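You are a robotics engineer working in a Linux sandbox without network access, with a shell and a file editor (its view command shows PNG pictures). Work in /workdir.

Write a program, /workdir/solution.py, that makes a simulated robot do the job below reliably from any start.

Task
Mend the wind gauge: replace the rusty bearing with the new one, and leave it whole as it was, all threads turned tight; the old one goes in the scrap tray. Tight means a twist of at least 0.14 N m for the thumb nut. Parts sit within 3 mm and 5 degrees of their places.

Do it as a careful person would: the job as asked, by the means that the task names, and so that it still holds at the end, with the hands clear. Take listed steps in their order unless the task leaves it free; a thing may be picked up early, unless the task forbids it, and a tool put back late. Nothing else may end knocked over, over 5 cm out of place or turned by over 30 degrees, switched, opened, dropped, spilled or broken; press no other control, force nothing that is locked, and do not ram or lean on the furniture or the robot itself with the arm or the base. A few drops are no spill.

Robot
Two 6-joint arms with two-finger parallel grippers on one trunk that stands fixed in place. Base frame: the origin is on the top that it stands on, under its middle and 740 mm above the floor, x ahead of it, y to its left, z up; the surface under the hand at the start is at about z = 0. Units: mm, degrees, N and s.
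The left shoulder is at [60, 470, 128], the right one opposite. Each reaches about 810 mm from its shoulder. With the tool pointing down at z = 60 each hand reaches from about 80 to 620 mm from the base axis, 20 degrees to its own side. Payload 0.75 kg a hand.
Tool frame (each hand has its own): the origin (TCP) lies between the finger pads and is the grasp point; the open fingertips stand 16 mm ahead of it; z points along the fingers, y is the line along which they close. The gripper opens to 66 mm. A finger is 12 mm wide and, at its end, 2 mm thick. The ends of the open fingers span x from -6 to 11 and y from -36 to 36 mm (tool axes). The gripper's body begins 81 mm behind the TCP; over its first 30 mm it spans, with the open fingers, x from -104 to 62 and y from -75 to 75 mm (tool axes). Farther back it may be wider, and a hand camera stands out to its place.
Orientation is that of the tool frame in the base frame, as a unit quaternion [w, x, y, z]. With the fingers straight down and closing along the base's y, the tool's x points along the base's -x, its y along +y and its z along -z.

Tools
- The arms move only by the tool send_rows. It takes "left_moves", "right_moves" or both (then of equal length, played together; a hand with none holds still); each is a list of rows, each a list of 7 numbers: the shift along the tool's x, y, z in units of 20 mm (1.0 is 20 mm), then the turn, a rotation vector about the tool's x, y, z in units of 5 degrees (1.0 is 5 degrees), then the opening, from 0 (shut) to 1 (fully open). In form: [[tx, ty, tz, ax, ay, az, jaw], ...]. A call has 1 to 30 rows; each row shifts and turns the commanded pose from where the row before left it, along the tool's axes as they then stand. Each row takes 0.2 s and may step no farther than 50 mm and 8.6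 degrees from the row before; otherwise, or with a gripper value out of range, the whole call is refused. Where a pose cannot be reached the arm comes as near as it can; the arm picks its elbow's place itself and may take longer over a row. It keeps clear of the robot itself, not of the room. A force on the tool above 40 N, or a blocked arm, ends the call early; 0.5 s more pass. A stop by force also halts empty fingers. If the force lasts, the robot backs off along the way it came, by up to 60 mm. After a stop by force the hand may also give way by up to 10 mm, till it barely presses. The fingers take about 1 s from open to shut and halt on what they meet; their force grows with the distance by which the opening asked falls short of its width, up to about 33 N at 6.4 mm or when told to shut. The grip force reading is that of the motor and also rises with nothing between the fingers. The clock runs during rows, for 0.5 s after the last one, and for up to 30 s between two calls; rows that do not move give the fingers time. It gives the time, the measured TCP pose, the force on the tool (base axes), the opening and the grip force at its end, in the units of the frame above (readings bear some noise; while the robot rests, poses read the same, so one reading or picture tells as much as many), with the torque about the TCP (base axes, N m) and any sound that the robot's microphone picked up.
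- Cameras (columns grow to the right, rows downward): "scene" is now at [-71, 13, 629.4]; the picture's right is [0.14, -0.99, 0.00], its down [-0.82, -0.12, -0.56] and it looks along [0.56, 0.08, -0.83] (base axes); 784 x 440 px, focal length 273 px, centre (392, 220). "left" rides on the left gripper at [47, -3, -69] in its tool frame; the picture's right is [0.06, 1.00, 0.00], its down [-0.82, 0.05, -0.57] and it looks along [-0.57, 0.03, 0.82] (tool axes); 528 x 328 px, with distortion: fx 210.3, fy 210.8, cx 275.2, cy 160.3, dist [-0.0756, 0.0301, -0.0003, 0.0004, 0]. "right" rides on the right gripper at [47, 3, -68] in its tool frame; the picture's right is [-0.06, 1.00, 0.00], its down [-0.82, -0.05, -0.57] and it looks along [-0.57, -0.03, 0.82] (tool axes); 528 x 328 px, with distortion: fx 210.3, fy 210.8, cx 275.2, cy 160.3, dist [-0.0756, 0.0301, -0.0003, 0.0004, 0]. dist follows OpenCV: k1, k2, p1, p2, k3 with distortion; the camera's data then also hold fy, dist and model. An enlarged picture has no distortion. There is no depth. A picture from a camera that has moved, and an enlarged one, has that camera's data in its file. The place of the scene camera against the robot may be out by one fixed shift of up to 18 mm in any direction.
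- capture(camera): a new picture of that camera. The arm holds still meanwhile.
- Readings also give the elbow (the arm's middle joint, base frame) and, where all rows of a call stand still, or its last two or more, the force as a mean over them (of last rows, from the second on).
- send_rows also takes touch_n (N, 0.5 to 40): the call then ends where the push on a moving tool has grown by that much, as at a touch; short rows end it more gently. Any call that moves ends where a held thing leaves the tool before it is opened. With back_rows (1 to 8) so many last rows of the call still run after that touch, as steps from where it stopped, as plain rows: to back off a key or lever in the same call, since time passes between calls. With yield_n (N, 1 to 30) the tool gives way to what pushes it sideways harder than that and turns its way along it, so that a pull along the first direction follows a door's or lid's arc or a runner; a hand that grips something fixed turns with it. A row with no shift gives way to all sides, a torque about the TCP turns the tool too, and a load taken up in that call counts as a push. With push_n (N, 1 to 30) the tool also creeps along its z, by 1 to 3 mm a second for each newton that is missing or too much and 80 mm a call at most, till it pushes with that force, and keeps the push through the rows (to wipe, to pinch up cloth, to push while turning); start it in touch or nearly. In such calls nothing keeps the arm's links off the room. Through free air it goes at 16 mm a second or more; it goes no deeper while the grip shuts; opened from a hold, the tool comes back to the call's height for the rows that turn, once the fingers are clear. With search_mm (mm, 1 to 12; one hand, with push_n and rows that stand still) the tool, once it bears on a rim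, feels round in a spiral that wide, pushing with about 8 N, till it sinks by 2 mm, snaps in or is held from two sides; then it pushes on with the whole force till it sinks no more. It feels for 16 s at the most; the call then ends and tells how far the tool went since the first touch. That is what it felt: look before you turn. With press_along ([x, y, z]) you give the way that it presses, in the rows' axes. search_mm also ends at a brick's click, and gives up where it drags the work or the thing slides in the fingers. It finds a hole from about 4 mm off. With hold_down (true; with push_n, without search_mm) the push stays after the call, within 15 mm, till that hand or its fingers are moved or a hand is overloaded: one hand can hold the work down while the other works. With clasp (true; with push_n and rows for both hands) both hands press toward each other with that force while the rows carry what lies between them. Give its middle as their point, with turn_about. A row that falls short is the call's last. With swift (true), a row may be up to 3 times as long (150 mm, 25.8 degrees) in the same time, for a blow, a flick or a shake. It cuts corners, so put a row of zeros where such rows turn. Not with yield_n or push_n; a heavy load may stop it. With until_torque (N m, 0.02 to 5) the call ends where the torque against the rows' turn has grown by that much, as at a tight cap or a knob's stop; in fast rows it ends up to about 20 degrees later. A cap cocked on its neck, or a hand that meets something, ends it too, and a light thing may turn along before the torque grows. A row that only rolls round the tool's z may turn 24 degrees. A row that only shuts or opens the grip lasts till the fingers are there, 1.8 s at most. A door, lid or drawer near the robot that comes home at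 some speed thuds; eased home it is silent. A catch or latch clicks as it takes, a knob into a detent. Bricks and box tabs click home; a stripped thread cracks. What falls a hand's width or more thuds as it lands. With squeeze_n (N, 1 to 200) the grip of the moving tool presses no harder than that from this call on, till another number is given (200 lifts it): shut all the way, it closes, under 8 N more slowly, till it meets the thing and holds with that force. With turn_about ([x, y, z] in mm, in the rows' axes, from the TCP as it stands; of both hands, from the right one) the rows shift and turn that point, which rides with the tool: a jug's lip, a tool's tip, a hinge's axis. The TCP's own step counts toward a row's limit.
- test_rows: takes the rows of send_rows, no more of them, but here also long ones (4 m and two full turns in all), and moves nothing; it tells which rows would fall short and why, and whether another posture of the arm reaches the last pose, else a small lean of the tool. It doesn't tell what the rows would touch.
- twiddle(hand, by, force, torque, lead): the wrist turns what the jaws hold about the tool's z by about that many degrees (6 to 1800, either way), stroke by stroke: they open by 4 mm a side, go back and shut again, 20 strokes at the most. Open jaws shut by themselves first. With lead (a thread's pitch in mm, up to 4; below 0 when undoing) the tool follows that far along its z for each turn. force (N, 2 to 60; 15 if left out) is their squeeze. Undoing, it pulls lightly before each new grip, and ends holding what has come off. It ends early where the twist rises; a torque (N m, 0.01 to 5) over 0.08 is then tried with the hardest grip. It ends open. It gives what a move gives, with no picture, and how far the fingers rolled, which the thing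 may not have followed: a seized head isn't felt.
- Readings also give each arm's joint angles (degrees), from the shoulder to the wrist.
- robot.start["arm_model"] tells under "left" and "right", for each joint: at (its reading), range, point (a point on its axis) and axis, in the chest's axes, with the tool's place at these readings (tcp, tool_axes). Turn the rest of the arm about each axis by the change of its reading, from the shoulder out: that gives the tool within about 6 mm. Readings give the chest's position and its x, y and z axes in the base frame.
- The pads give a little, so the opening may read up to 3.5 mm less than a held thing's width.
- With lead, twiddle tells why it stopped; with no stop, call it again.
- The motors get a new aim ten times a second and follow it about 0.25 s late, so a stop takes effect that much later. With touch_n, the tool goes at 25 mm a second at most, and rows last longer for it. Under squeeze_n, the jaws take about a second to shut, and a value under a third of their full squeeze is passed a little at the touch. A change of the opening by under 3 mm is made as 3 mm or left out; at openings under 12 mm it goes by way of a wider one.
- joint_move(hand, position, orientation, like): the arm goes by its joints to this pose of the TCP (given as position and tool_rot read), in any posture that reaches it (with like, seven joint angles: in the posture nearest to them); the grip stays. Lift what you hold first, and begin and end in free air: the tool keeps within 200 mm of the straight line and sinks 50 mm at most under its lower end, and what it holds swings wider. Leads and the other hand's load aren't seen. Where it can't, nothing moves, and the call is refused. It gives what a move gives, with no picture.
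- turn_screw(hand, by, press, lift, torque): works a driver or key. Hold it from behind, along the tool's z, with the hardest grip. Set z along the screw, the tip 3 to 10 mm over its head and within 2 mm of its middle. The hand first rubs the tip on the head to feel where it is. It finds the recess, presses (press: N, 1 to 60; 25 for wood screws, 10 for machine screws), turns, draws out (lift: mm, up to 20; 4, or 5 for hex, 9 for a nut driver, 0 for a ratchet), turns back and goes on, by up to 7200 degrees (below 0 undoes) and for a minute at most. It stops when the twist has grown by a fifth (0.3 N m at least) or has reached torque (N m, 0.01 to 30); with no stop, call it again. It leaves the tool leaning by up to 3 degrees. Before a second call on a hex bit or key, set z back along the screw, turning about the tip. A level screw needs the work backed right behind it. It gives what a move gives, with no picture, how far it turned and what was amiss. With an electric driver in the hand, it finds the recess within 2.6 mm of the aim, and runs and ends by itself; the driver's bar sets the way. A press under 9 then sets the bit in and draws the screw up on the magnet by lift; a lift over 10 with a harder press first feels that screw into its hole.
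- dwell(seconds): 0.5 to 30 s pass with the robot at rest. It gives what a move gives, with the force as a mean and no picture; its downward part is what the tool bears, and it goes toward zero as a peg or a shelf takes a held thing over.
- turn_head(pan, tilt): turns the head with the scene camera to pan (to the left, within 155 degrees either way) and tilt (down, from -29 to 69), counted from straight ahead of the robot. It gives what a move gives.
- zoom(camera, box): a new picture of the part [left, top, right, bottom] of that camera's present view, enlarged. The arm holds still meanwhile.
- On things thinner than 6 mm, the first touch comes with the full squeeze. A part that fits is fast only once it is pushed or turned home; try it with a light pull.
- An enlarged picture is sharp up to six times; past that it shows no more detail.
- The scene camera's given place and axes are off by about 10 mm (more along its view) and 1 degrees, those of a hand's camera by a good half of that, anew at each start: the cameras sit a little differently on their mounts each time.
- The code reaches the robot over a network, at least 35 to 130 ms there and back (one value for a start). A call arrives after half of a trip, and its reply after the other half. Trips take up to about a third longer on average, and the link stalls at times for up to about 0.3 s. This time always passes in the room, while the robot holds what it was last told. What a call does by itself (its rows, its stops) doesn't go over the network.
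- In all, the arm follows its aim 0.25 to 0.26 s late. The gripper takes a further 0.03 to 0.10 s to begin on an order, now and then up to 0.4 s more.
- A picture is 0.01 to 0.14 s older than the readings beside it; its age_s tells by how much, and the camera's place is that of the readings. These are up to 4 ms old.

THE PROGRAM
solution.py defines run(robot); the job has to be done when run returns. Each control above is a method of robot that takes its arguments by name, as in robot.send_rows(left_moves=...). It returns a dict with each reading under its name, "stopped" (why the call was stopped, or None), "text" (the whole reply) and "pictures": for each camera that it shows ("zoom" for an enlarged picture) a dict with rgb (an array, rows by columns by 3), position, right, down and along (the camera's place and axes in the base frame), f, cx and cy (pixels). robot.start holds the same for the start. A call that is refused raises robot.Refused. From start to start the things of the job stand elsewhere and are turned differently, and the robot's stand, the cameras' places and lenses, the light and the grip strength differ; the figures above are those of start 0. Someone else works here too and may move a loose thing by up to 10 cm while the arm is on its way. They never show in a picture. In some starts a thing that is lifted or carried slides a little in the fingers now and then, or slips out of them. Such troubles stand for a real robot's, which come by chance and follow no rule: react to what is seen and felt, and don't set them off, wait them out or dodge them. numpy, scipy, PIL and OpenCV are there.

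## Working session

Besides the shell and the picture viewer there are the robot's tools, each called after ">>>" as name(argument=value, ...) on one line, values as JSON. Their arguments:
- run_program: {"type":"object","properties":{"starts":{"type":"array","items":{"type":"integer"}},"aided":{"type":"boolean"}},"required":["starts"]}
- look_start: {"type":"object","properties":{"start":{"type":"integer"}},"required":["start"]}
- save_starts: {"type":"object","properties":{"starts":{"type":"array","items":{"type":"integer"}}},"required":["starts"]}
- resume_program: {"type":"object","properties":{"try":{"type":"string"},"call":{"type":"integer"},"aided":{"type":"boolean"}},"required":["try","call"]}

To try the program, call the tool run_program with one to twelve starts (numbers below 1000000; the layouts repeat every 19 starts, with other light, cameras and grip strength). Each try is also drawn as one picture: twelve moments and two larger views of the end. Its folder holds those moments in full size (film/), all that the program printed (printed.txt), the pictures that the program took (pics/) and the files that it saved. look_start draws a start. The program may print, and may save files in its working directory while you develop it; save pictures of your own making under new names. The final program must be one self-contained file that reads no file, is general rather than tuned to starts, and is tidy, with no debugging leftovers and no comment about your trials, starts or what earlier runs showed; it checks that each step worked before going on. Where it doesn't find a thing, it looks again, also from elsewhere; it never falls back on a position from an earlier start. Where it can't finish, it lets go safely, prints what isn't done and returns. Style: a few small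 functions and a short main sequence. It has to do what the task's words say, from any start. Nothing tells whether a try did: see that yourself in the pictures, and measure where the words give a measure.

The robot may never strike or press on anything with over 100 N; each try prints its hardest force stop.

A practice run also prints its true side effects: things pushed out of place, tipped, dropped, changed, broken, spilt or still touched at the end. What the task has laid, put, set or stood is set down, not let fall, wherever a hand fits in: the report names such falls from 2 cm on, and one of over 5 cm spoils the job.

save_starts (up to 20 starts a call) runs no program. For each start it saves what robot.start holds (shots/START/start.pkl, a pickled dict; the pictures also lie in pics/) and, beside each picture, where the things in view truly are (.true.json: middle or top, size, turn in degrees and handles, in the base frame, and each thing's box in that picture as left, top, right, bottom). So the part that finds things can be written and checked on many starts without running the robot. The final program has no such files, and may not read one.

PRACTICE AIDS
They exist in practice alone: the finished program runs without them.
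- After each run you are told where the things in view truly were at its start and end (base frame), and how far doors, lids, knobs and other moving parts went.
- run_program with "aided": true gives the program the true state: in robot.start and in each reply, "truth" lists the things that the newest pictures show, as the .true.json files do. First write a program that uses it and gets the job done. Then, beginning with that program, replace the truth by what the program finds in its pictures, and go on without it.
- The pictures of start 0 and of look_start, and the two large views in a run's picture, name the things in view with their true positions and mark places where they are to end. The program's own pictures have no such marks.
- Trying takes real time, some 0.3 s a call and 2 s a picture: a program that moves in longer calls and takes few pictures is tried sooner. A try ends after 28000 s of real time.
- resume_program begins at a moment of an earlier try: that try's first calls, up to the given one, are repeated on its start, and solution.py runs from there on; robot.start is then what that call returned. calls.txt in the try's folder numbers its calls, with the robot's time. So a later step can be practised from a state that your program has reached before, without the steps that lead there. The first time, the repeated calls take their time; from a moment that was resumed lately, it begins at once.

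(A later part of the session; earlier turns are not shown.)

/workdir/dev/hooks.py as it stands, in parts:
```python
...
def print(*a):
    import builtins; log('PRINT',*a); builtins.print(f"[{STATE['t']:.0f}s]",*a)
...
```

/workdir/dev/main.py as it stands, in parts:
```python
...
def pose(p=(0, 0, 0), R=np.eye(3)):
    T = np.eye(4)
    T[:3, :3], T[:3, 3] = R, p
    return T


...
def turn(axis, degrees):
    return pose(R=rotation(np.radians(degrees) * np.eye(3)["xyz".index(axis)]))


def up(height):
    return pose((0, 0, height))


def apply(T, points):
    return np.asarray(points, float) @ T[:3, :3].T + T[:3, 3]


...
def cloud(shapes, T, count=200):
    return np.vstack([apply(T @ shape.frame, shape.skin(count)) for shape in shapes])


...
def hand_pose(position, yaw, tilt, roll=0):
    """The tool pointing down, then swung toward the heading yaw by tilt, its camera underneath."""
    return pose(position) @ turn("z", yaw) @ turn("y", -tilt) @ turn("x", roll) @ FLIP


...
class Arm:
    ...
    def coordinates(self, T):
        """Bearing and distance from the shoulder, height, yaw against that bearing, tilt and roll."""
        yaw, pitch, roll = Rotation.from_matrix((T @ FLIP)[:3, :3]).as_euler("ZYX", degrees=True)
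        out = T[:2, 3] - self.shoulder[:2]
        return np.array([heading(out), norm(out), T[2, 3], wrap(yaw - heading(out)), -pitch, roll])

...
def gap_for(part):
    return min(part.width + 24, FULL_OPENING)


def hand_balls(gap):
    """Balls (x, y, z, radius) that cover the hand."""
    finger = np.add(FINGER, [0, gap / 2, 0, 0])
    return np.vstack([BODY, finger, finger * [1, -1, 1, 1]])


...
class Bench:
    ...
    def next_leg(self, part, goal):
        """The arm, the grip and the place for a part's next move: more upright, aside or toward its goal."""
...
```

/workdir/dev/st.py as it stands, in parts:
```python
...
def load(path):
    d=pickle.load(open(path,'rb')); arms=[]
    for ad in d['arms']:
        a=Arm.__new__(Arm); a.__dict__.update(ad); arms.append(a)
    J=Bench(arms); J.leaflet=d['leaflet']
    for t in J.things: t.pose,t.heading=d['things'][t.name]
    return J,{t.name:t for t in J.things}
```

```bash
cd /workdir && sed -n 520,1010p dev/main.py
```

```text
DRIFT = np.r_[0.05, 0.1, 0.1, 0.1, 0.1, 0.1, 0.6, 0.6, 0.6, np.zeros(6)]
SURPRISE = np.r_[0.173 * FIRST_DOUBT[:9], np.zeros(6)]
STILL = np.array([0.05, 0.05, 0.07, 0.2, 0.12, 0.3])
TUCKED = np.array([0, -28, 87, 0, 113, 0])
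FULL_OPENING = 66
FLIP = turn("y", 180)


def hand_pose(position, yaw, tilt, roll=0):
    """The tool pointing down, then swung toward the heading yaw by tilt, its camera underneath."""
    return pose(position) @ turn("z", yaw) @ turn("y", -tilt) @ turn("x", roll) @ FLIP


def raised(T):
    """The pose over T at which hand and load pass over the mast."""
    return up(max(MAST_TOP + 34 - T[2, 3], 0)) @ T


def lag(q):
    """How far the joints stay behind their orders: by their weight, and either way by friction."""
    load = 0.73 * np.sin(np.radians(q[1] + 11)) + 0.45
    return np.array([0, -1.15 * load, -0.55, 0, -0.05, 0]), np.array([0.27, 0.16 + 0.5 * load, 0.46, 0.12, 0.06, 0.24])


class Arm:
    """One arm: its joints, the error of its readings as its camera has found it, and its moves."""

    def __init__(self, robot, side):
        self.robot, self.side, self.shunned, self.stopped = robot, side, [], False
        self.held = self.hold = self.grip = self.source = None
        model = robot.start["arm_model"][side]
        self.shoulder = np.add(model["point"][1], robot.start["chest position"])
        self.signs = np.array([1, 1, 1, 1, 1, 1]) if side == "right" else np.array([-1, 1, 1, -1, 1, -1])
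        self.forget()
        self.read(robot.start)
        self.lens = robot.start["pictures"][side]
        self.given_mount = inv(self.reading) @ camera_pose(self.lens)
        self.order = self.sent = self.q + lag(self.q)[0]
        self.friction, self.jaw, self.gap = np.zeros(6), FULL_OPENING, FULL_OPENING

    def forget(self):
        """Drop all that the camera has found of the arm's error."""
        self.error, self.doubt = np.zeros(15), np.diag(FIRST_DOUBT ** 2)

    def frames(self, q):
        """The poses of the shoulder, the elbow, the wrist and the tool."""
        shoulder = pose(self.shoulder) @ turn("z", q[0]) @ turn("y", q[1])
        elbow = shoulder @ pose(UPPER_ARM) @ turn("y", q[2])
        wrist = elbow @ up(FOREARM) @ turn("z", q[3]) @ turn("y", q[4])
        return shoulder, elbow, wrist, wrist @ turn("z", q[5]) @ up(HAND)

    def tool(self, error=None):
        """The true pose of the tool."""
        error = self.error if error is None else error
        return pose(error[6:9]) @ self.frames(self.q + error[:6])[3]

    def mount(self, error=None):
        """The true pose of the camera on the tool."""
        return nudge(self.given_mount, (self.error if error is None else error)[9:])

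    def joints(self, T, margin=0):
        """The joint readings that bring the tool truly to T, or None."""
        x, y, z = apply(T, (0, 0, -HAND)) - self.shoulder - self.error[6:9]
        upper, span = norm(UPPER_ARM), norm([x, y, z])
        if span > upper + FOREARM - 4 - 3 * margin:
            return None
        crook = np.degrees(np.arctan2(UPPER_ARM[0], UPPER_ARM[2]))
        bend = np.arccos((span ** 2 - upper ** 2 - FOREARM ** 2) / (2 * upper * FOREARM))
        lift = np.arctan2(np.hypot(x, y), z) - np.arctan2(FOREARM * np.sin(bend), upper + FOREARM * np.cos(bend))
        q = [heading((x, y)), np.degrees(lift) - crook, np.degrees(bend) + crook]
        W = (turn("z", q[0]) @ turn("y", q[1] + q[2])).T @ T
        q = np.r_[q, heading(W[:2, 2]), lean(W), heading((-W[2, 0], W[2, 1]))] - self.error[:6]
        return q if np.all((q > JOINT_RANGE[:, 0] + margin) & (q < JOINT_RANGE[:, 1] - margin)) else None

    def serves(self, T, margin):
        """Tells whether the arm reaches T and the pose over it, with that margin."""
        return self.joints(T, margin) is not None and self.joints(raised(T), margin) is not None

    def read(self, reply):
        w, x, y, z = reply[self.side + "_tool_rot"]
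        self.q = np.delete(reply[self.side + "_joint angles"], 2) * self.signs
        self.opening, self.torque = reply[self.side + "_opening"], np.array(reply[self.side + "_wrist_torque"])
        self.sharpen(pose(reply[self.side + "_position"], Rotation.from_quat([x, y, z, w]).as_matrix()))

    def sharpen(self, reading):
        """Refine the rounded joint readings by the finer reading of the tool's pose."""
        self.reading, rough = reading, self.frames(self.q)[3]
        scale = np.array([0.6, 0.6, 0.6, 28, 28, 28])
        J = np.array([twist_between(rough, self.frames(self.q + d)[3]) * scale for d in np.eye(6)]).T
        self.q = self.q + np.linalg.solve(J.T @ J + np.eye(6), J.T @ (twist_between(rough, reading) * scale))

    def send(self, rows, **options):
        before = self.q
        try:
            reply = self.robot.send_rows(**{self.side + "_moves": rows}, **options)
        except self.robot.Refused as refusal:
            self.order = self.sent
            raise Trouble(f"a move was refused: {refusal}") from refusal
        self.read(reply)
        self.doubt += np.diag(DRIFT ** 2) * min(0.03 + np.abs(self.q - before).max() / 30, 1)
        self.stopped = reply["stopped"] or "out of reach" in reply["text"]
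        if self.stopped:
            self.order = self.q + lag(self.q)[0]
        self.sent = self.order

    def row(self, start, end):
        step = twist_between(self.frames(start)[3], self.frames(end)[3])
        return np.r_[step[:3] / 20, np.degrees(step[3:]) / 5, self.jaw / FULL_OPENING].round(6).tolist()

    def follow(self, path, free=True, **options):
        """Drive the joints along the path, each led by its lag; in free air, learn from the miss."""
        rows, start, last, way = [], self.q, self.q, np.zeros(6)
        for q in path + path[-1:]:
            moving = np.abs(q - last) > STILL
            way, last = np.where(moving, np.sign(q - last), way), np.where(moving, q, last)
            sag, friction = lag(q)
            order = np.where(moving, q + sag + way * (friction + self.friction), self.order)
            rows.append(self.row(self.order, order))
            self.order = order
        for first in range(0, len(rows), 30):
            self.send(rows[first:first + 30], **options)
            if self.stopped:
                return False
        if free:
            miss = np.clip(last - self.q, -0.6, 0.6)
            self.order = self.order - 0.6 * miss * np.abs(way)
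            self.friction = np.clip(self.friction + 0.15 * miss * way * (np.abs(last - start) > 1.5), -0.15, 0.3)
        return True

    def coordinates(self, T):
        """Bearing and distance from the shoulder, height, yaw against that bearing, tilt and roll."""
        yaw, pitch, roll = Rotation.from_matrix((T @ FLIP)[:3, :3]).as_euler("ZYX", degrees=True)
        out = T[:2, 3] - self.shoulder[:2]
        return np.array([heading(out), norm(out), T[2, 3], wrap(yaw - heading(out)), -pitch, roll])

    def path(self, A, B, step):
        """Joint readings along the way from A to B, which swings round the shoulder, or None."""
        a, b = self.coordinates(A), self.coordinates(B)
        length = norm((b - a)[:3] * [np.radians(max(a[1], b[1])), 1, 1])
        count = int(max(length / step, (abs((b - a)[0] + (b - a)[3]) + norm((b - a)[4:])) / 6)) + 1
        path = []
        for bearing, distance, height, yaw, tilt, roll in np.linspace(a, b, count + 1)[1:]:
            position = apply(pose([*self.shoulder[:2], 0]) @ turn("z", bearing), (distance, 0, height))
            path.append(self.joints(hand_pose(position, bearing + yaw, tilt, roll)))
        return None if any(q is None for q in path) else path

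    def move(self, T, step=25, **options):
        """Go to T; tells whether the arm got through."""
        path = self.path(self.tool(), T, step)
        need(path is not None, f"the {self.side} arm can't reach {T[:3, 3].round()}")
        return self.follow(path, **options)

    def settle(self, T, tolerance=1, step=12):
        """Go to T and make up for what the joints fell short."""
        miss = np.zeros(3)
        for _ in range(6):
            need(self.move(T, step), f"the {self.side} arm was stopped")
            before, miss = miss, (self.tool() - T)[:3, 3]
            need(min(before[2], miss[2]) < 5, f"the {self.side} hand has come down on something")
            if norm(miss * [1, 1, 0.7]) < tolerance:
                break

    def swing(self, goal):
        """Go to these joint readings, all joints in step."""
        path = np.linspace(self.q, goal, int(np.abs(goal - self.q) @ [0.8, 1, 0.8, 1, 0.8, 0.8] / 5) + 2)
        need(self.follow(list(path[1:])), f"the {self.side} arm was stopped")

    def tuck(self, waist):
        """Draw the hand in and up, and turn the arm to this reading."""
        self.swing(np.r_[self.q[0], TUCKED[1:]])
        self.swing(np.r_[waist, TUCKED[1:]])

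    def roll(self, angle, step=22, **options):
        """Turn the wrist alone, to this reading."""
        path = np.linspace(self.q, np.r_[self.q[:5], angle], int(abs(angle - self.q[5]) / step) + 2)
        return self.follow(list(path[1:]), free=False, **options)

    def set_jaw(self, opening, **options):
        self.jaw = min(opening, FULL_OPENING)
        self.send([self.row(self.q, self.q)] * 2, **options)

    def allows(self, T):
        """Ask the robot whether it would go down to T, and shun that pose if not."""
        high, low = self.joints(raised(T)), self.joints(up(-6) @ T)
        if high is not None and low is not None:
            path = np.vstack([np.linspace(self.order, high, 12), np.linspace(high, low, 5)[1:]])
            rows = [self.row(a, b) for a, b in zip(path, path[1:])]
            if "fall short" not in self.robot.test_rows(**{self.side + "_moves": rows})["text"]:
                return True
        self.shunned.append((T, np.inf))
        return False

    def look(self, points, margin, blockers=()):
        picture = enlarge(self.robot, self.side, self.lens, self.tool() @ self.mount(), points, margin)
        return View(picture, self.tool() @ self.mount(), blockers, inv(self.mount()), self.opening)

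    def learn(self, view, shapes, expected, quality):
        """Fit shapes that the camera should see at expected(error), and correct the error by that."""
        seen = expected(self.error)
        effect = np.array([twist_between(seen, expected(self.error + d)) for d in np.eye(15) * 1e-3]).T / 1e-3
        root = np.linalg.cholesky(self.doubt)
        fit = Fit(view, shapes, seen, effect @ root)
        if fit.quality < 0.72:
            wider = np.linalg.cholesky(self.doubt + np.diag(SURPRISE ** 2))
            refit = Fit(view, shapes, seen, effect @ wider)
            if refit.quality > fit.quality + 0.02:
                fit, root = refit, wider
        if fit.good(quality):
            self.error, self.doubt = self.error + root @ fit.z, root @ fit.cov @ root.T
        return fit.good(quality)

    def find_fingers(self):
        """Find how the camera truly sits on the hand, from the open fingertips."""
        shapes = fingers(self.opening)
        view = self.look(cloud(shapes, self.tool()), 2)
        view.tool = None
        return self.learn(view, shapes, lambda error: inv(self.mount(error)), 0.85)


# ---------------------------------------------------------------- planning

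BODY = [(47, 0, -72, 17), (38, 0, -97, 22), (-82, 0, -120, 27), (-45, 0, -130, 24), (0, 56, -102, 22),
        (0, -56, -102, 22), (0, 0, -100, 24), (0, 0, -135, 36), (0, 0, -170, 36), (0, 0, -205, 36)]
FINGER = [(2, 3, 8, 5), (1, 6, -4, 9), (0, 8, -20, 13), (0, 10, -42, 17), (0, 10, -68, 20), (0, 20, -98, 22)]
TABLE = grid(np.arange(-30, 620, 6), np.arange(-540, 560, 6))


def gap_for(part):
    return min(part.width + 24, FULL_OPENING)


def hand_balls(gap):
    """Balls (x, y, z, radius) that cover the hand."""
    finger = np.add(FINGER, [0, gap / 2, 0, 0])
    return np.vstack([BODY, finger, finger * [1, -1, 1, 1]])


def grip_pose(yaw, tilt, height):
    """The tool in a part's frame, with the fingertips reaching to that height and no farther."""
    corner = 5 * (abs(np.cos(np.radians(tilt))) + abs(np.sin(np.radians(tilt))))
    middle = height + corner if abs(tilt) < 90 else height - corner
    return hand_pose((0, 0, middle), yaw, tilt) @ pose((-min(abs(tilt) / 8, 2.5), 0, -11))


def grips_for(part, start, goal):
    """The grips that keep the hand over the table at both poses, and their cost."""
    if part.rest(start) or part.rest(goal):
        from_below, from_above = part.bars or (part.shapes[0].profile[:, 1].max() - part.grip, part.grip)
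        grips = [grip_pose(yaw, tilt, from_above if abs(tilt) < 90 else from_below)
                 for yaw in (0, 180) for tilt in range(-150, 151, 5)]
        return [(grip, 0) for grip in grips if max(lean(start @ grip @ FLIP), lean(goal @ grip @ FLIP)) < 53]
    tilts = part.tilts if max(start[2, 3], goal[2, 3]) > 30 else part.tilts + (20, 10, 0, 45, -20, 50, -35)
    return [(grip_pose(yaw, tilt, part.grip), 0.4 * rank) for rank, tilt in enumerate(tilts) for yaw in part.yaws]


def alike(part, place):
    """The poses that count as this place, and their cost: where the heading shows, it is kept if it can be."""
    cost = 20 if part.period or part.rest(place) % 180 else 0
    return [(pose(place[:3, 3]) @ turn("z", angle) @ pose(R=place[:3, :3]), cost if angle else 0)
            for angle in range(0, 360, part.period or 10)]


def strain(arm, T, balls, obstacles, margin):
    """How awkward and how crowded a pose of the hand is; infinite where it can't be taken with that margin."""
    if not arm.serves(T, margin):
        return np.inf
    q = arm.joints(T)
    elbow, wrist = (frame[:3, 3] for frame in arm.frames(q)[1:3])
    centres = np.vstack([apply(T, balls[:, :3]), np.linspace(wrist, elbow, 7)[1:5]])
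    radii = np.r_[balls[:, 3], [40] * 4]
    room = obstacles.query(centres, distance_upper_bound=65)[0] - radii
    if room.min() < 3 * (margin - 2.5) or (centres[:, 2] - radii)[:len(BODY)].min() < 8:
        return np.inf
    reach = norm(T[:2, 3] - arm.shoulder[:2])
    awkward = np.array([(reach - 370) / 220, max(230 - reach, 0) / 40, q[3] / 90, q[5] / 110, max(30 - q[4], 0) / 15])
    shunned = sum(cost for other, cost in arm.shunned if norm((T - other)[:3, 3]) < 25 and apart(T, other, 120) < 25)
    return awkward @ awkward + 3 * (np.maximum(1 - room / 25, 0) ** 2).sum() + shunned + 2 * (not arm.serves(T, 4.5))


def pillar(x, y, radius, height):
    return cloud([Solid(None, [(0, 0), (radius, 0), (radius, height), (0, height)])], pose((x, y, 0)), 900)


def cheapest(options):
    return sorted((option for option in options if option[0] < np.inf), key=lambda option: option[0])


class Bench:
    """Where the things are, and the ways to move them."""

    def __init__(self, arms):
        self.arms, self.things = arms, make_parts()
        self.base, self.tray, *self.parts = self.things
        self.new, self.old, self.nut = self.parts[0], self.parts[1], self.parts[-1]
        self.leaflet, self.fixtures = np.zeros((0, 3)), [pillar(0, 0, 50, 600)]
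        for arm in arms:
            self.fixtures += [pillar(*arm.shoulder[:2], 112, 40), pillar(*arm.shoulder[:2], 62, 150)]

    def on_mast(self, place):
        return place is not None and norm((place - self.base.pose)[:2, 3]) < 8

    def near_leaflet(self, T):
        return norm(self.leaflet - T[:3, 3], axis=1).min() < 110

    def stack(self):
        return [part for part in self.parts if self.on_mast(part.pose)]

    def seat(self, part):
        return self.base.pose @ up(part.seat) @ turn("z", part.heading)

    def misturn(self, part):
        """By how much a part points otherwise than it did, where that shows."""
        return abs(wrap(heading((inv(self.seat(part)) @ part.pose)[:2, 0]), part.period)) if part.period else 0

    def arms_by_distance(self):
        return sorted(self.arms, key=lambda arm: norm(arm.shoulder - self.base.pose[:3, 3]))

    def ground(self):
        """A grid of places on the table, and on the gauge's dial where that covers it."""
        return TABLE + (norm(TABLE - self.base.pose[:3, 3], axis=2, keepdims=True) < 76) * [0, 0, 10]

    def others(self, *skipped):
        """Shapes and poses of all but these things."""
        return [(t.shapes, t.pose) for t in self.things if t not in skipped and t.pose is not None]

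    def obstacles(self, part, place):
        """Points on what a hand must keep off as it holds the part at a place."""
        base = self.base.shapes[:2] if self.on_mast(place) else self.base.shapes
        things = self.others(part, self.base) + [(base, self.base.pose)]
        return np.vstack([self.leaflet, *self.fixtures] + [cloud(shapes, T, 400) for shapes, T in things])

    def free_spots(self, part, rest=0):
        """Places on the table with room for the part, each at several headings, and their cost."""
        kept = [cloud(p.shapes, p.berth) for p in self.parts if p is not part and p.berth is not None]
        if part is not self.new and self.new.pose is not None and not self.on_mast(self.new.pose):
            kept.append(pillar(*self.new.pose[:2, 3], 50, 1))
        obstacles = cKDTree(np.vstack([self.obstacles(part, np.eye(4)), *kept])[:, :2])
        outline, spots = cloud(part.shapes, part.rests[rest], 30), []
        for place in grid(np.arange(140, 500, 30), np.arange(-360, 390, 30)).reshape(-1, 3):
            by_leaflet = 8 * max(1 - norm((self.leaflet - place)[:, :2], axis=1).min() / 140, 0) ** 2
            for angle in range(0, 360, 20):
                spot = pose(place) @ turn("z", angle)
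                if angle == 0 or part.period:
                    room = obstacles.query(apply(spot, outline)[:, :2])[0].min()
                if room > 20:
                    spots.append((spot @ part.rests[rest], by_leaflet + 4 * max(1 - room / 60, 0) ** 2))
        need(spots, f"there is no room for the {part.name}")
        return spots

    def legs(self, part, start, goals, margin):
        """Ways to bring a part from start to one of the goals, good ones first: an arm, a grip and a goal."""
        balls, there = hand_balls(gap_for(part)), cKDTree(self.obstacles(part, goals[0][0]))
        here = cKDTree(np.vstack([self.obstacles(part, start), cloud(part.shapes, start)]))
        picks = cheapest((strain(arm, start @ grip, balls, here, margin) + extra, arm, grip)
                         for grip, extra in grips_for(part, start, goals[0][0]) for arm in self.arms)
        if not (part.period or part.rest(start) or part.rest(goals[0][0])):
            picks = cheapest({(pick[1], round(lean(pick[2]))): pick for pick in picks[::-1]}.values())
        batch = 99 if len(goals) < 99 else 3
        for first in range(0, 6 * batch, batch):
            for _, *leg in cheapest((cost + extra + strain(arm, goal @ grip, balls, there, margin), arm, grip, goal)
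                                    for cost, arm, grip in picks[first:first + batch] for goal, extra in goals):
                yield leg

    def routes(self, part, goals, margin):
        """First legs of the ways to one of the goals: straight there, else by a stop on the table."""
        rest, stops = part.rest(part.pose), set()
        for part.pose, _ in alike(part, part.pose)[::4] if rest == 180 else [(part.pose, 0)]:
            yield from self.legs(part, part.pose, goals, margin)
        for arm, grip, stop in self.legs(part, part.pose, self.free_spots(part, rest), margin):
            key = tuple(stop[:2, 2:].round().flat)
            if key not in stops and any(self.legs(part, stop, goals, margin)):
                yield arm, grip, stop
            stops.add(key)

    def next_leg(self, part, goal):
        """The arm, the grip and the place for a part's next move: more upright, aside or toward its goal."""
        rest = part.rest(part.pose)
        if rest or goal is None:
            goals = self.free_spots(part, min((other for other in part.rests if abs(other - rest) <= 90), key=abs))
        else:
            goals = alike(part, goal)
        for margin in (2.5, 1.3):
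            for leg in self.routes(part, goals, margin):
                return leg
        raise Trouble(f"there is no way to move the {part.name}")

    def reserve_berths(self):
        """Keep places on the table free for the bulky parts, which come off after small ones."""
        poses = [(part, part.pose) for part in self.stack()]
        for part, _ in poses[::-1]:
            if part.period:
                part.berth = self.next_leg(part, None)[2]
            part.pose = None
        for part, T in poses:
            part.pose = T

    def handiest(self, arm, goals):
        """The goal that suits how the part sits in the fingers, or None; off the mast it may land askew."""
        balls, obstacles = hand_balls(gap_for(arm.held)), cKDTree(self.obstacles(arm.held, goals[0][0]))
        skew = twist_between(inv(arm.grip), arm.hold) * [0, 0, 0, 1, 1, 0]
        for share in (0,) if self.on_mast(goals[0][0]) else (0, 0.5, 1):
            landings = ((nudge(goal, share * skew), extra) for goal, extra in goals)
            for _, goal in cheapest((extra + strain(arm, goal @ inv(arm.hold), balls, obstacles, 1), goal)
                                    for goal, extra in landings)[:8]:
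                if arm.allows(goal @ inv(arm.hold)):
                    return goal


# ---------------------------------------------------------------- working

PITCH, STROKE, TIGHT = 1.25, 300, 0.14
# Where a hand looks at the gauge from: its swing round the mast, its distance back, its height and its tilt.
OUTLOOKS = [(0, 110, 325, 10), (-50, 60, 280, 0), (50, 60, 280, 10), (0, 90, 250, 30)]


class Job(Bench):
    """The robot at the bench."""

    def __init__(self, robot):
        super().__init__([Arm(robot, side) for side in ("left", "right")])
        self.robot, self.head, self.tight = robot, None, False

    # ------------------------------------------------------------ looking

    def mast_shapes(self, parts):
        return self.base.shapes + [shape for part in parts for shape in placed(part.shapes[:1], up(part.seat))]

    def find_gauge(self):
        """Find the gauge with the head, and level the head's pose on it."""
        shapes, S = self.mast_shapes(self.parts[1:]), np.diag([10, 10, 15, 0.02, 0.02, 0])
        for guess in likely_poses(self.head.look(TABLE.reshape(-1, 3), 0), shapes, [np.eye(4)], TABLE)[:4]:
            view = self.head.look(cloud(shapes, guess), 45)
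            fit = Fit(view, shapes, inv(view.camera) @ guess, S)
            if fit.good():
                found = view.camera @ fit.pose
                self.base.pose = up(-found[2, 3]) @ upright(found)
                self.head.camera = self.base.pose @ inv(fit.pose)
                for part in self.parts[1:]:
                    part.pose = self.seat(part)
                return True
        return False

    def find_scene(self):
        """Find the gauge and the leaflet behind it; where they don't show, turn the head another way."""
        for pan, tilt in ((4, 59), (10, 54), (-2, 63), (16, 58)):
            self.head = Head(self.robot, pan, tilt)
            self.make_room(self.head)
            leaflet = find_leaflet(self.head.look(TABLE.reshape(-1, 3), 150)) if self.find_gauge() else None
            if leaflet is not None:
                self.leaflet = leaflet
                return
        raise Trouble("the gauge and its leaflet aren't seen")

    def sight_mast(self, arm, margin=12):
        """Correct the hand's pose by the gauge: its base, its mast and the rings on that."""
        shapes, hidden_by = self.mast_shapes(self.stack()), [(part.shapes[1:], part.pose) for part in self.stack()]
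        if arm.held:
            hidden_by.append((arm.held.shapes, arm.tool() @ arm.hold))
        view = arm.look(cloud(shapes, self.base.pose), margin, hidden_by)
        return arm.learn(view, shapes, lambda error: inv(arm.tool(error) @ arm.mount(error)) @ self.base.pose, 0.5)

    def spot(self, eye, thing, guesses, shift, rise, angle):
        """How surely a thing lies within about shift, rise and angle of one of these poses, and where."""
        hidden_by, found = self.others(thing), [(0, 0, None)]
        if eye in self.arms and eye.held:
            hidden_by.append((eye.held.shapes, eye.tool() @ eye.hold))
        view = eye.look(np.vstack([cloud(thing.shapes, guess) for guess in guesses]), 8 + 2 * shift, hidden_by)
        for guess in guesses:
            S, axes = np.zeros((6, 4)), guess[:3, :3].T
            S[:3, :3], S[3:, 3] = axes * [shift, shift, rise], axes[:, 2] * np.radians(angle)
            fit = Fit(view, thing.shapes, inv(view.camera) @ guess, S)
            if fit.good():
                sureness = fit.quality * min(fit.colour / 0.4, 1) * (0.7 if thing.rest(guess) else 1)
                found.append((fit.evidence, sureness, view.camera @ fit.pose))
        return max(found, key=lambda finding: finding[0])[1:]

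    def sight(self, eye, thing, shift, angle):
        """Find a thing near where it is thought to be; tells whether it is there."""
        sureness, found = self.spot(eye, thing, [thing.pose], shift, min(shift, 2), angle)
        if sureness:
            thing.pose = found
        return sureness > 0

    def sight_held(self, arm):
        """Find how the part sits in the fingers, where it may have slid; the nut's lobes blur a small tilt."""
        part, axes, fits = arm.held, arm.hold[:3, :3].T, []
        view = arm.look(cloud(part.shapes[:1], arm.tool() @ arm.hold), 24 if part.period else 12)
        for scale in (1, 3, 5):
            S = np.zeros((6, 6))
            S[:3, :3] = axes * [1.5 * scale, 0.5, 1.5 * scale]
            S[3:, 3:] = np.radians(np.c_[4 * scale * axes[:, 1], scale * np.cross(axes[:, 1], [0, 0, 1]),
```

```bash
cd /workdir && sed -n 1010,1468p dev/main.py
```

```text
            S[3:, 3:] = np.radians(np.c_[4 * scale * axes[:, 1], scale * np.cross(axes[:, 1], [0, 0, 1]),
                                         [0, 0, 3 * scale if part.period else 0]])
            fits.append(Fit(view, part.shapes, inv(arm.mount()) @ arm.hold, S))
            if fits[-1].good(0.7):
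                break
        fit = max(fits, key=lambda fit: fit.quality * fit.good())
        if fit.good():
            hold = arm.mount() @ fit.pose
            blurred = part is self.nut and lean(inv(arm.hold) @ hold) < 6
            arm.hold = pose(hold[:3, 3], arm.hold[:3, :3]) if blurred else hold
        return fit.good()

    def scan(self, eye, thing):
        """The surest finding of a thing in all that an eye sees, on the mast and on the table."""
        view, findings = eye.look(TABLE.reshape(-1, 3), 0), [(0, None)]
        ways = [turn("z", angle) for angle in range(0, thing.period or 1, 10)]
        if thing.seat and all(part.seat != thing.seat for part in self.stack()):
            heights = [thing.seat] if thing.period else sorted({thing.seat, SHOULDER, SHOULDER + 4, THREAD_TOP})
            foot = self.base.pose[None, None, :3, 3]
            for guess in likely_poses(view, thing.shapes, [up(z) @ way for z in heights for way in ways], foot):
                findings.append(self.spot(eye, thing, [up(z - guess[2, 3]) @ guess for z in heights], 0.7, 2, 8))
        known = [self.leaflet] + [cloud([shape], T) for shapes, T in self.others(thing) for shape in shapes]
        places = likely_poses(view, thing.shapes, ways, self.ground(), known)
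        for place in [place for place in places if norm((place - self.base.pose)[:2, 3]) > 30][:5]:
            if max(sureness for sureness, _ in findings) < 0.55:
                guesses = [place @ way for way in thing.tumbled()]
                findings.append(self.spot(eye, thing, guesses, 6, 2, 8 if thing.period else 20))
        return max(findings, key=lambda finding: finding[0])

    def locate(self, thing, first=0):
        """Look for a thing from this outlook on, till it is surely seen: with the head, then with the hands."""
        thing.pose, findings = None, []
        outlooks = [(self.head, None)] + [(arm, outlook) for arm in self.arms for outlook in OUTLOOKS[:3]]
        for eye, outlook in outlooks[first:] + outlooks[:first]:
            self.make_room(eye)
            if outlook:
                self.face_gauge(eye, *outlook)
            findings.append(self.scan(eye, thing))
            if findings[-1][0] > 0.45:
                break
        thing.pose = max(findings, key=lambda finding: finding[0])[1]
        need(thing.pose is not None, f"the {thing.name} is nowhere to be seen")

    def face_gauge(self, arm, swing, back, height, tilt):
        """Bring a hand as near to this outlook as it comes."""
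        yaw = arm.coordinates(self.base.pose @ FLIP)[0] + swing
        spot = self.base.pose[:3, 3] - back * turn("z", yaw)[:3, 0] + [0, 0, height]
        inward = (arm.shoulder + [240, 0, 0] - spot) * [1, 1, 0]
        for share in np.arange(0, 1, 0.04):
            T = hand_pose(spot + share * inward, yaw, tilt)
            if arm.joints(T, 5) is not None:
                return self.travel(arm, T)

    def calibrate(self, arm):
        """Let a hand find its own fingers, and the gauge from several sides."""
        knows_fingers, sightings = False, 0
        for outlook in OUTLOOKS * 2:
            self.face_gauge(arm, *outlook)
            knows_fingers = knows_fingers or arm.find_fingers()
            sightings += self.sight_mast(arm, 15 if sightings else 50)
            if knows_fingers and sightings >= 4:
                return
        raise Trouble(f"the {arm.side} hand can't make out the gauge")

    def recentre(self, arm):
        """Shift what the head has found by as much as a hand found it off."""
        shift = pose(arm.error[6:9] * [-1, -1, 0])
        arm.error[6:8] = 0
        self.head.camera, self.leaflet = shift @ self.head.camera, apply(shift, self.leaflet)
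        for thing in [self.base, *self.stack()]:
            thing.pose = shift @ thing.pose

    def find_all(self):
        """Find the things, and how the hands truly stand to the gauge."""
        self.find_scene()
        near, far = self.arms_by_distance()
        for thing in self.stack():
            if thing.period:
                self.locate(thing)
        self.calibrate(far)
        self.recentre(far)
        self.locate(self.tray)
        self.calibrate(near)
        for part in self.stack():
            if part.period:
                self.sight(near, part, 0.7, 3)
                part.heading = heading((inv(self.base.pose) @ part.pose)[:2, 0])
        self.locate(self.new)

    def survey(self):
        """Find all that the job needs; where that fails, forget it and begin afresh."""
        for _ in range(3):
            try:
                return self.find_all()
            except Trouble as trouble:
                print(f"Looking again: {trouble}.")
                for arm in self.arms:
                    arm.forget()
                for thing in self.things:
                    thing.pose = None
        raise Trouble("the bench can't be made out")

    def turned_part(self):
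        """Look the gauge over, if need be from all sides; gives the lowest part that has been turned, or None."""
        arm, suspects = self.arms_by_distance()[0], [part for part in self.stack() if part.period]
        for outlook in OUTLOOKS[::-1]:
            self.face_gauge(arm, *outlook)
            self.sight_mast(arm)
            suspects = [part for part in suspects if not self.sight(arm, part, 0.7, 4) or self.misturn(part) > 3.8]
            if not suspects:
                return None
        for part in suspects:
            self.locate(part)
        return suspects[0]

    # ------------------------------------------------------------ moving

    def retire(self, arm):
        if np.abs(arm.q - TUCKED).max() > 5:
            if arm.tool()[2, 3] < MAST_TOP + 30:
                arm.move(raised(arm.tool()))
            arm.tuck(0)

    def make_room(self, user):
        """Tuck away the arms that could be in the way of this arm, or of the head's view."""
        for arm in self.arms:
            if arm is not user:
                self.retire(arm)

    def travel(self, arm, T):
        """Go up, across and down to T, with the other arm out of the way and clear of the leaflet."""
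        self.make_room(arm)
        need(arm.joints(T) is not None, f"the {arm.side} arm can't reach {T[:3, 3].round()}")
        over = apart(pose((0, 0, T[2, 3] - arm.tool()[2, 3])) @ arm.tool(), T, 60) < 25
        for waypoint in [T] if over else [raised(arm.tool()), raised(T), T]:
            q, path = arm.joints(waypoint), arm.path(arm.tool(), waypoint, 25)
            if q is None or np.abs(q - arm.q).max() < 1:
                continue
            across = norm((waypoint - arm.tool())[:2, 3]) > 40
            if path is None or across and any(self.near_leaflet(arm.frames(p)[3]) for p in path):
                arm.tuck(q[0])
                arm.swing(q)
            else:
                need(arm.move(waypoint), f"the {arm.side} arm was stopped")

    def plan(self, part, goal):
        for _ in range(15):
            arm, grip, place = self.next_leg(part, goal)
            self.make_room(arm)
            if arm.allows(part.pose @ grip) and arm.allows(place @ grip):
                return arm, grip, place
        raise Trouble(f"the {part.name} is out of reach")

    # ------------------------------------------------------------ taking

    def reach_for(self, arm, part):
        """Bring the open fingers round a part."""
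        arm.jaw = arm.gap = gap_for(part)
        gone = f"the {part.name} isn't where it was"
        self.travel(arm, up(25 if part.pose[2, 3] > 150 else 50) @ part.pose @ arm.grip)
        if self.on_mast(part.pose):
            need(self.sight_mast(arm) and self.sight(arm, part, 0.7, 4), gone)
        else:
            need(self.sight(arm, part, 6, 6), gone)
            arm.settle(up(22) @ part.pose @ arm.grip, 2)
            need(self.sight(arm, part, 2, 3), gone)
        arm.settle(part.pose @ arm.grip)

    def grasp(self, arm, part):
        arm.hold = inv(arm.tool()) @ part.pose
        arm.hold[1, 3] = 0
        arm.set_jaw(0)
        need(abs(arm.opening - part.width + 1.5) < 4, f"the fingers missed the {part.name}")
        arm.held, part.pose = part, None

    def comes_up(self, arm):
        """Pull lightly; tells whether the held part comes along."""
        before = arm.tool()
        arm.move(up(8) @ before, 4, free=False)
        return arm.tool()[2, 3] - before[2, 3] > 3

    def lift(self, arm):
        need(arm.move(raised(arm.tool()), 12, free=False) and arm.opening > 12, f"the {arm.held.name} slipped out")

    def take(self, arm, part, grip):
        arm.grip = grip
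        self.reach_for(arm, part)
        arm.source, part.berth = self.seat(part) if self.on_mast(part.pose) else part.pose, None
        if part is self.nut and self.on_mast(part.pose):
            self.unscrew(arm)
        else:
            self.grasp(arm, part)
        self.lift(arm)
        need(self.sight_held(arm), f"the {part.name} isn't seen in the fingers")

    # ------------------------------------------------------------ putting

    def hover(self, arm, goals, height):
        """Bring the held part over the handiest of the goals, anew where it slides; gives that goal."""
        for _ in range(4):
            hold, goal = arm.hold, self.handiest(arm, goals)
            need(goal is not None, f"the {arm.held.name} sits askew in the fingers")
            self.travel(arm, up(height) @ goal @ inv(hold))
            need(self.sight_held(arm) or not self.on_mast(goal), f"the {arm.held.name} isn't seen in the fingers")
            if apart(hold, arm.hold, 40) < 3:
                return goal
        raise Trouble(f"the {arm.held.name} keeps sliding")

    def lower(self, arm, goal):
        """Lower the held part onto what lies at the goal, till the hand stays behind its order."""
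        for depth in (2.5, 6.5, 10.5):
            T = up(-depth) @ goal @ inv(arm.hold)
            if not arm.move(T, 8, free=False) or arm.tool()[2, 3] - T[2, 3] > 1.8:
                break
        need((arm.tool() @ arm.hold - goal)[2, 3] < 12, f"the {arm.held.name} doesn't go down")

    def let_go(self, arm, place):
        part, arm.held = arm.held, None
        part.pose = upright(place) @ pose(R=part.rests[part.rest(place)][:3, :3])
        arm.set_jaw(arm.gap if self.on_mast(place) else part.width + 10)
        arm.move(up(25 if place[2, 3] > 150 else 40) @ arm.tool(), 12)

    def set_down(self, arm, goals):
        part, goal = arm.held, self.hover(arm, goals, 30)
        arm.settle(up(10) @ goal @ inv(arm.hold), 2.5)
        self.lower(arm, goal)
        self.let_go(arm, goal)
        need(self.sight(arm, part, 3, 4), f"the {part.name} isn't where it was put")

    def set_in_tray(self, arm):
        self.hover(arm, alike(self.old, self.goal(self.old)), 70)
        need(self.sight(arm, self.tray, 8, 5), "the tray isn't where it was")
        self.set_down(arm, alike(self.old, self.goal(self.old)))

    def aim_at_mast(self, arm, goals):
        """Bring the held part's bore just over the mast's tip; gives the goal below."""
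        goal = self.hover(arm, goals, MAST_TOP + 12 - arm.held.seat)
        over = up(MAST_TOP + 10 - arm.held.seat) @ goal
        for _ in range(2):
            need(self.sight_mast(arm), "the gauge isn't seen")
            arm.settle(over @ inv(arm.hold), 1)
        need(self.sight_held(arm), f"the {arm.held.name} isn't seen in the fingers")
        arm.settle(up(-6) @ over @ inv(arm.hold), 0.8)
        return goal

    def ease_down(self, arm, T):
        """Go down to T, circling a little where the held part catches; tells whether it passed."""
        for radius, angle in [(0, 0)] + [(radius, angle) for radius in (1.2, 2.2) for angle in range(0, 360, 72)]:
            if not arm.move(pose(radius * turn("z", angle)[:3, 0]) @ T, 25 if radius else 3, free=False):
                break
            if arm.tool()[2, 3] - T[2, 3] < 3.5:
                return True
        return False

    def thread_on(self, arm, goals):
        """Pass the held part's bore over the mast's tip and shoulder, anew where it sticks; gives the goal below."""
        for _ in range(3):
            goal = self.aim_at_mast(arm, goals)
            if all(self.ease_down(arm, up(z - 8 - arm.held.seat) @ goal @ inv(arm.hold)) for z in (MAST_TOP, SHOULDER)):
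                return goal
            self.lift(arm)
        raise Trouble(f"the {arm.held.name} doesn't go on the mast")

    def slide_on(self, arm, goals):
        part, goal = arm.held, self.thread_on(arm, goals)
        arm.move(up(4) @ goal @ inv(arm.hold), 8, free=False)
        need(arm.opening > 12, f"the {part.name} slipped out")
        self.lower(arm, goal)
        self.let_go(arm, goal)
        need(self.sight_mast(arm) and self.sight(arm, part, 1, 4), f"the {part.name} isn't on its seat")

    def put(self, arm, place):
        if self.on_mast(place) and arm.held is self.nut:
            self.screw_on(arm)
        elif self.on_mast(place):
            self.slide_on(arm, alike(arm.held, place))
        elif self.in_tray(place):
            self.set_in_tray(arm)
        else:
            self.set_down(arm, alike(arm.held, place))

    # ------------------------------------------------------------ the nut

    def regrip_nut(self, arm, wrist):
        """With the fingers open, wind the wrist to this reading and take hold of the nut on its axis."""
        arm.roll(wrist)
        self.nut.pose = pose(self.nut.pose[:3, 3]) @ turn("z", heading(arm.tool()[:2, 0]) - heading(arm.grip[:2, 0]))
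        arm.settle(self.nut.pose @ arm.grip)
        self.grasp(arm, self.nut)

    def release_nut(self, arm, height):
        arm.held, self.nut.pose = None, self.base.pose @ up(np.clip(height, self.nut.seat, THREAD_TOP))
        arm.set_jaw(self.nut.width + 10)

    def unscrew(self, arm):
        self.tight = False
        for _ in range(14):
            height = self.nut.pose[2, 3]
            self.regrip_nut(arm, STROKE / 2)
            arm.move(up(2) @ arm.tool(), free=False)
            arm.roll(-STROKE / 2)
            if self.comes_up(arm):
                return
            self.release_nut(arm, height + PITCH * STROKE / 360)
        raise Trouble("the nut doesn't come off")

    def twist(self, arm, angle):
        """Turn the wrist clockwise to this reading; gives the torque that it takes."""
        arm.roll(angle)
        return -arm.torque @ arm.tool()[:3, 2]

    def start_nut(self, arm):
        """Set the nut on the mast's tip with the wrist wound back, and turn till the thread holds it."""
        yaw = arm.coordinates(self.base.pose @ FLIP)[0] + STROKE / 2 - heading(-inv(arm.hold)[:2, 0])
        goals = [(pose(self.seat(self.nut)[:3, 3]) @ turn("z", yaw - less), less) for less in (0, 20)]
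        for _ in range(4):
            goal = self.aim_at_mast(arm, goals)
            need(lean(arm.hold @ FLIP) < 4, "the nut sits askew in the fingers")
            self.lower(arm, up(THREAD_TOP - self.nut.seat) @ goal)
            if (arm.tool() @ arm.hold)[2, 3] < THREAD_TOP + 2.5:
                arm.roll(STROKE / 2, 10)
                if not self.comes_up(arm):
                    return self.release_nut(arm, THREAD_TOP - PITCH * STROKE / 360)
            self.lift(arm)
        raise Trouble("the nut doesn't take the thread")

    def run_nut_down(self, arm):
        for _ in range(14):
            height = self.nut.pose[2, 3]
            self.regrip_nut(arm, -STROKE / 2)
            arm.move(up(-1.5) @ arm.tool(), free=False)
            runs = arm.roll(STROKE / 2, 10, until_torque=0.1)
            self.release_nut(arm, height - PITCH * (arm.q[5] + STROKE / 2) / 360)
            if not runs:
                return
        raise Trouble("the nut doesn't come to a stop")

    def tighten_nut(self, arm):
        """Turn on in small steps, up to twice the twist asked for; gives the twist beyond the wrist's friction."""
        arm.roll(-60)
        idle = np.mean([self.twist(arm, angle) for angle in (-55, -50, -45)])
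        self.regrip_nut(arm, -40)
        twists = [0]
        for angle in range(-38, 60, 2):
            twists.append(self.twist(arm, angle) - idle)
            if np.mean(twists[-2:]) > 2 * TIGHT:
                break
        self.let_go(arm, self.seat(self.nut))
        return np.convolve(twists, [0.5, 0.5]).max()

    def screw_on(self, arm):
        self.start_nut(arm)
        self.run_nut_down(arm)
        self.tight = self.tighten_nut(arm) > 1.5 * TIGHT
        need(self.tight, "the nut doesn't get tight")
        need(self.sight_mast(arm) and self.sight(arm, self.nut, 1.5, 0), "the nut isn't on its seat")

    # ------------------------------------------------------------ steps of the job

    def goal(self, part):
        return up(4 - self.tray.pose[2, 3]) @ self.tray.pose if part is self.old else self.seat(part)

    def in_tray(self, place):
        return np.all(np.abs((inv(self.tray.pose) @ place)[:2, 3]) < (50, 35))

    def is_home(self, part):
        if part.pose is None or part is self.nut and not self.tight:
            return False
        if part is self.old:
            return self.in_tray(part.pose) and not part.rest(part.pose)
        return norm((self.seat(part) - part.pose)[:3, 3]) < 2.5 and self.misturn(part) < 2.6

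    def free_hand(self, arm):
        """Put down what the fingers still hold, if need be where it came from, or open them, and go clear."""
        if arm.held:
            arm.set_jaw(0)
            if arm.opening > 12 and self.comes_up(arm):
                self.lift(arm)
                self.sight_held(arm)
                spot = self.handiest(arm, self.free_spots(arm.held))
                self.put(arm, arm.source if spot is None else upright(spot))
            arm.held = None
        if arm.jaw == 0:
            arm.set_jaw(arm.gap)
        self.retire(arm)

    def recover(self, part, failures):
        """Empty the hands and find the part again, from elsewhere if that has not helped so far."""
        for arm in sorted(self.arms, key=lambda arm: arm.tool()[2, 3]):
            self.free_hand(arm)
        self.locate(part, max(failures - 2, 0))
        self.locate(self.tray)

    def move_part(self, part, home):
        """Bring a part home, or else aside onto the table; where a step fails, take stock and start over."""
        unsure, tried, failures = False, [], 0
        for _ in range(18):
            try:
                if unsure:
                    self.recover(part, failures)
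                if self.is_home(part) if home else not self.on_mast(part.pose) and not part.rest(part.pose):
                    return
                arm, grip, place = self.plan(part, self.goal(part) if home else None)
                unsure, tried = part.rest(part.pose) != 0, [(arm, part.pose @ grip), (arm, place @ grip)]
                self.take(arm, part, grip)
                self.put(arm, place)
            except Trouble as trouble:
                print(f"Starting over: {trouble}.")
                unsure, failures = True, failures + 1
                for arm, T in tried:
                    arm.shunned.append((T, 0.7))
            if failures == 12:
                break
        raise Trouble(f"the {part.name} can't be moved to its place")

    def steps_for(self, *parts):
        """The steps that strip the mast down to these parts, bring them home and build it up again."""
        above = [part for part in self.parts if part.seat > parts[0].seat]
        return [(part, False) for part in above[::-1]] + [(part, True) for part in [*parts, *above]]

    def work_off(self, steps):
        """Take the steps in turn, and strike each off the list once it is done."""
        self.reserve_berths()
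        while steps:
            self.move_part(*steps[0])
            steps.pop(0)

    def leave(self):
        """Set down whatever is still held, and draw both hands clear."""
        for arm in sorted(self.arms, key=lambda arm: arm.tool()[2, 3]) * 3:
            try:
                self.free_hand(arm)
            except Trouble as trouble:
                print(f"The {arm.side} hand isn't clear yet: {trouble}.")


def describe(steps):
    words = [f"put the {part.name} in its place" if home else f"take off the {part.name}" for part, home in steps]
    return ", ".join(words + ["look the gauge over"])


def run(robot):
    job = Job(robot)
    steps = job.steps_for(job.old, job.new)
    try:
        job.survey()
        for _ in range(3):
            job.work_off(steps)
            turned = job.turned_part()
            if turned is None:
                print("The wind gauge is mended.")
                return
            print(f"The {turned.name} has been turned.")
            steps = job.steps_for(turned)
        raise Trouble("the parts don't keep their headings")
    except (Trouble, robot.Refused) as trouble:
        print(f"Giving up: {trouble}. Not done: {describe(steps)}.")
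    finally:
        job.leave()
```

```bash
cd /workdir && cat dev/st.py; ls runs/037_start8016 | grep -v fit | head -40; sed -n 1,12p runs/036_start8016/calls.txt | cut -c1-250; wc -l runs/036_start8016/calls.txt; cat runs/036_start8016/printed.txt; ls runs/036_start8016 runs/036_start8016/film
```

```text
import sys,pickle,os; os.environ['OMP_NUM_THREADS']='1'; sys.path.insert(0,'/workdir/dev')
from main import *
np.set_printoptions(precision=1,suppress=True,linewidth=200)
def load(path):
    d=pickle.load(open(path,'rb')); arms=[]
    for ad in d['arms']:
        a=Arm.__new__(Arm); a.__dict__.update(ad); arms.append(a)
    J=Bench(arms); J.leaflet=d['leaflet']
    for t in J.things: t.pose,t.heading=d['things'][t.name]
    return J,{t.name:t for t in J.things}
calls.txt
film
film.png
log.txt
pics
printed.txt
solution.py
state041.pkl
state131.pkl
state167.pkl
state186.pkl
state208.pkl
state228.pkl
state250.pkl
state301.pkl
state335.pkl
state366.pkl
state405.pkl
state467.pkl
state503.pkl
state538.pkl
trace.pkl
1 1.2 s turn_head
2 1.3 s capture
3 5.0 s send_rows
4 7.2 s send_rows
5 8.9 s send_rows
6 9.9 s send_rows
7 10.0 s zoom
8 10.4 s zoom
9 12.1 s zoom
10 12.3 s zoom
11 12.7 s zoom
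12 15.4 s zoom
1010 runs/036_start8016/calls.txt
Starting over: the left arm was stopped.
Starting over: the left arm was stopped.
The rotor has been turned.
The wind gauge is mended.
runs/036_start8016:
calls.txt
film
film.png
pics
printed.txt
solution.py

runs/036_start8016/film:
00_0s.png
01_54s.png
02_104s.png
03_148s.png
04_237s.png
05_363s.png
06_558s.png
07_724s.png
08_896s.png
09_1054s.png
10_1299s.png
11_1579s.png
```

```bash
cd /workdir && cat dev/sim_plan.py | head -80; cat dev/ed.py; ls dev
```

```text
import sys,pickle,time,os; os.environ['OMP_NUM_THREADS']='1'; sys.path.insert(0,'/workdir/dev')
from main import *
np.set_printoptions(precision=0,suppress=True,linewidth=200)
L=pickle.load(open('/workdir/dev/layouts.pkl','rb'))
def leafpts(c,yaw):
    u,v=grid(np.linspace(-230,230,30),np.arange(-104,105,8)).reshape(-1,3).T[:2]; return apply(pose([*c[:2],0])@turn('z',yaw),np.c_[u,v,287-2.76*np.abs(v)])
def mk(n):
    class R: pass
    r=R(); r.start=pickle.load(open(f'/workdir/shots/{n}/start.pkl','rb')); J=Bench([Arm(r,s) for s in('left','right')]); l=L[n]
    J.base.pose=pose([*l['G'],0])@turn('z',-90); J.tray.pose=pose([*l['tray'],0])@turn('z',-90)
    for p in J.parts[1:]: p.pose=J.seat(p)
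    J.new.pose=pose([*l['b'][:2],0])
    lf=l['leaf'] or dict(centre=[480,500],yaw=-85); J.leaflet=leafpts(lf['centre'],lf['yaw'])
    return J
def show(J,p,goal,quiet=False):
    t=time.time(); a,g,to=J.next_leg(p,goal); b=hand_balls(gap_for(p)); c1=strain(a,p.pose@g,b,cKDTree(J.obstacles(p,p.pose)),1); c2=strain(a,to@g,b,cKDTree(J.obstacles(p,to)),1); T=p.pose@g; U=to@g
    if not quiet: print(f'  {p.name:13s} {a.side[0]} tilt {180-lean(g):.0f} rest {p.rest(p.pose)}>{p.rest(to)} rel {heading(-g[:2,0]):.0f} to',to[:3,3],'q',a.joints(T),a.joints(U),f'cost {c1:.1f} {c2:.1f} {time.time()-t:.1f}s')
    p.pose=to; p.berth=None
    return (not p.rest(to) if goal is None else norm((to-goal)[:3,3])<1),a,g
def strip(J,quiet=False):
    J.reserve_berths()
    for p in J.parts[:1:-1]: show(J,p,None,quiet)
    while not show(J,J.old,J.tray.pose@up(4),quiet)[0]: pass
if __name__=='__main__':
  for n in map(int,sys.argv[1:]):
    J=mk(n); print(n,L[n]['G'],L[n]['b'])
    try:
        strip(J)
        for p in J.parts[:1]+J.parts[2:]:
            while not show(J,p,J.seat(p))[0]: pass
    except Trouble as e: print('  TROUBLE',e)
class Ed:
    def __init__(s,p='/workdir/dev/main.py'): s.p=p; s.s=open(p).read()
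    def rep(s,a,b):
        assert s.s.count(a)==1,(s.s.count(a),a)
        s.s=s.s.replace(a,b)
    def between(s,a,b,new):
        assert s.s.count(a)==1,(s.s.count(a),a)
        i=s.s.index(a); j=s.s.index(b,i+1); s.s=s.s[:i]+new+s.s[j:]
    def save(s): open(s.p,'w').write(s.s)
__pycache__
a3.py
a3b.py
a4.py
a5.py
a6.py
a7.py
a8.py
aid.py
ba.py
ba2.py
ba4.pkl
build.sh
c1.txt
c2.txt
col.py
cover.py
e1.py
e2.py
e3.py
e4.py
e5.py
e6.py
e7.py
ed.py
fing.py
geo.py
hooks.py
kin.py
layouts.pkl
lib0.py
main.py
main_v1.py
main_v2.py
main_v3.py
main_v4.py
main_v5.py
main_v6.py
main_v7.py
main_v8.py
mont.py
moved.py
p1.py
p2.py
p3.py
p4.py
p5.py
p6.py
p7.py
plot.py
qstat.py
res4.pkl
sim_plan.py
st.py
t1.py
t10.py
t11.py
t12.py
t13.py
t14.py
t15.py
t16.py
t17.py
t18.py
t19.py
t2.py
t20.py
t21.py
t22.py
t23.py
t24.py
t25.py
t26.py
t27.py
t3.py
t4.py
t5.py
t6.py
t7.py
t8.py
t9.py
t_leaf.py
t_rot.py
t_scan.py
t_tip.py
t_vane.py
t_vdbg.py
t_vplan.py
tools.py
vis0.py
yaws.py
```

```bash
cd /workdir && cat > dev/t_hit.py <<'E'
from st import *
J,t=load('/workdir/runs/037_start8016/state131.pkl')
arm=J.arms[0]; part=t['hood']
a,g,to=J.next_leg(part,None)
print(a.side,to[:3,3],a.coordinates(to@g))
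b=hand_balls(gap_for(part))
for name,th in t.items():
    if th is part or th.pose is None: continue
    tree=cKDTree(cloud(th.shapes,th.pose,800)); out=[]
    for h in range(0,220,20):
        T=up(h)@to@g; room=tree.query(apply(T,b[:,:3]))[0]-b[:,3]; out.append((round(T[2,3]),round(room.min()),int(room.argmin())))
    if min(o[1] for o in out)<25: print(name,out)
E
cd dev && python3 t_hit.py
```

```text
left [290. 360.   0.] [-25.5 254.3  19.3  -4.5  10.    0. ]
```

```bash
cd /workdir && cat > dev/t_hit.py <<'E'
from st import *
J,t=load('/workdir/runs/037_start8016/state131.pkl')
arm=J.arms[0]; part=t['hood']
b=hand_balls(41)
yaw=-75.7-33.8
pos=apply(pose([*arm.shoulder[:2],0])@turn('z',-75.7),(327.8,0,0))
for name,th in t.items():
    if th is part or th.pose is None: continue
    tree=cKDTree(cloud(th.shapes,th.pose,800)); out=[]
    for h in range(18,220,15):
        T=hand_pose(pos+[0,0,h],yaw,20); room=tree.query(apply(T,b[:,:3]))[0]-b[:,3]; out.append((h,round(room.min()),int(room.argmin())))
    if min(o[1] for o in out)<25: print(name,out)
E
cd dev && python3 t_hit.py
```

```text
rotor [(18, 23, 4), (33, 12, 4), (48, 5, 4), (63, 2, 4), (78, 3, 4), (93, 8, 4), (108, 17, 4), (123, 23, 13), (138, 25, 13), (153, 30, 13), (168, 34, 12), (183, 40, 11), (198, 47, 11), (213, 55, 11)]
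```

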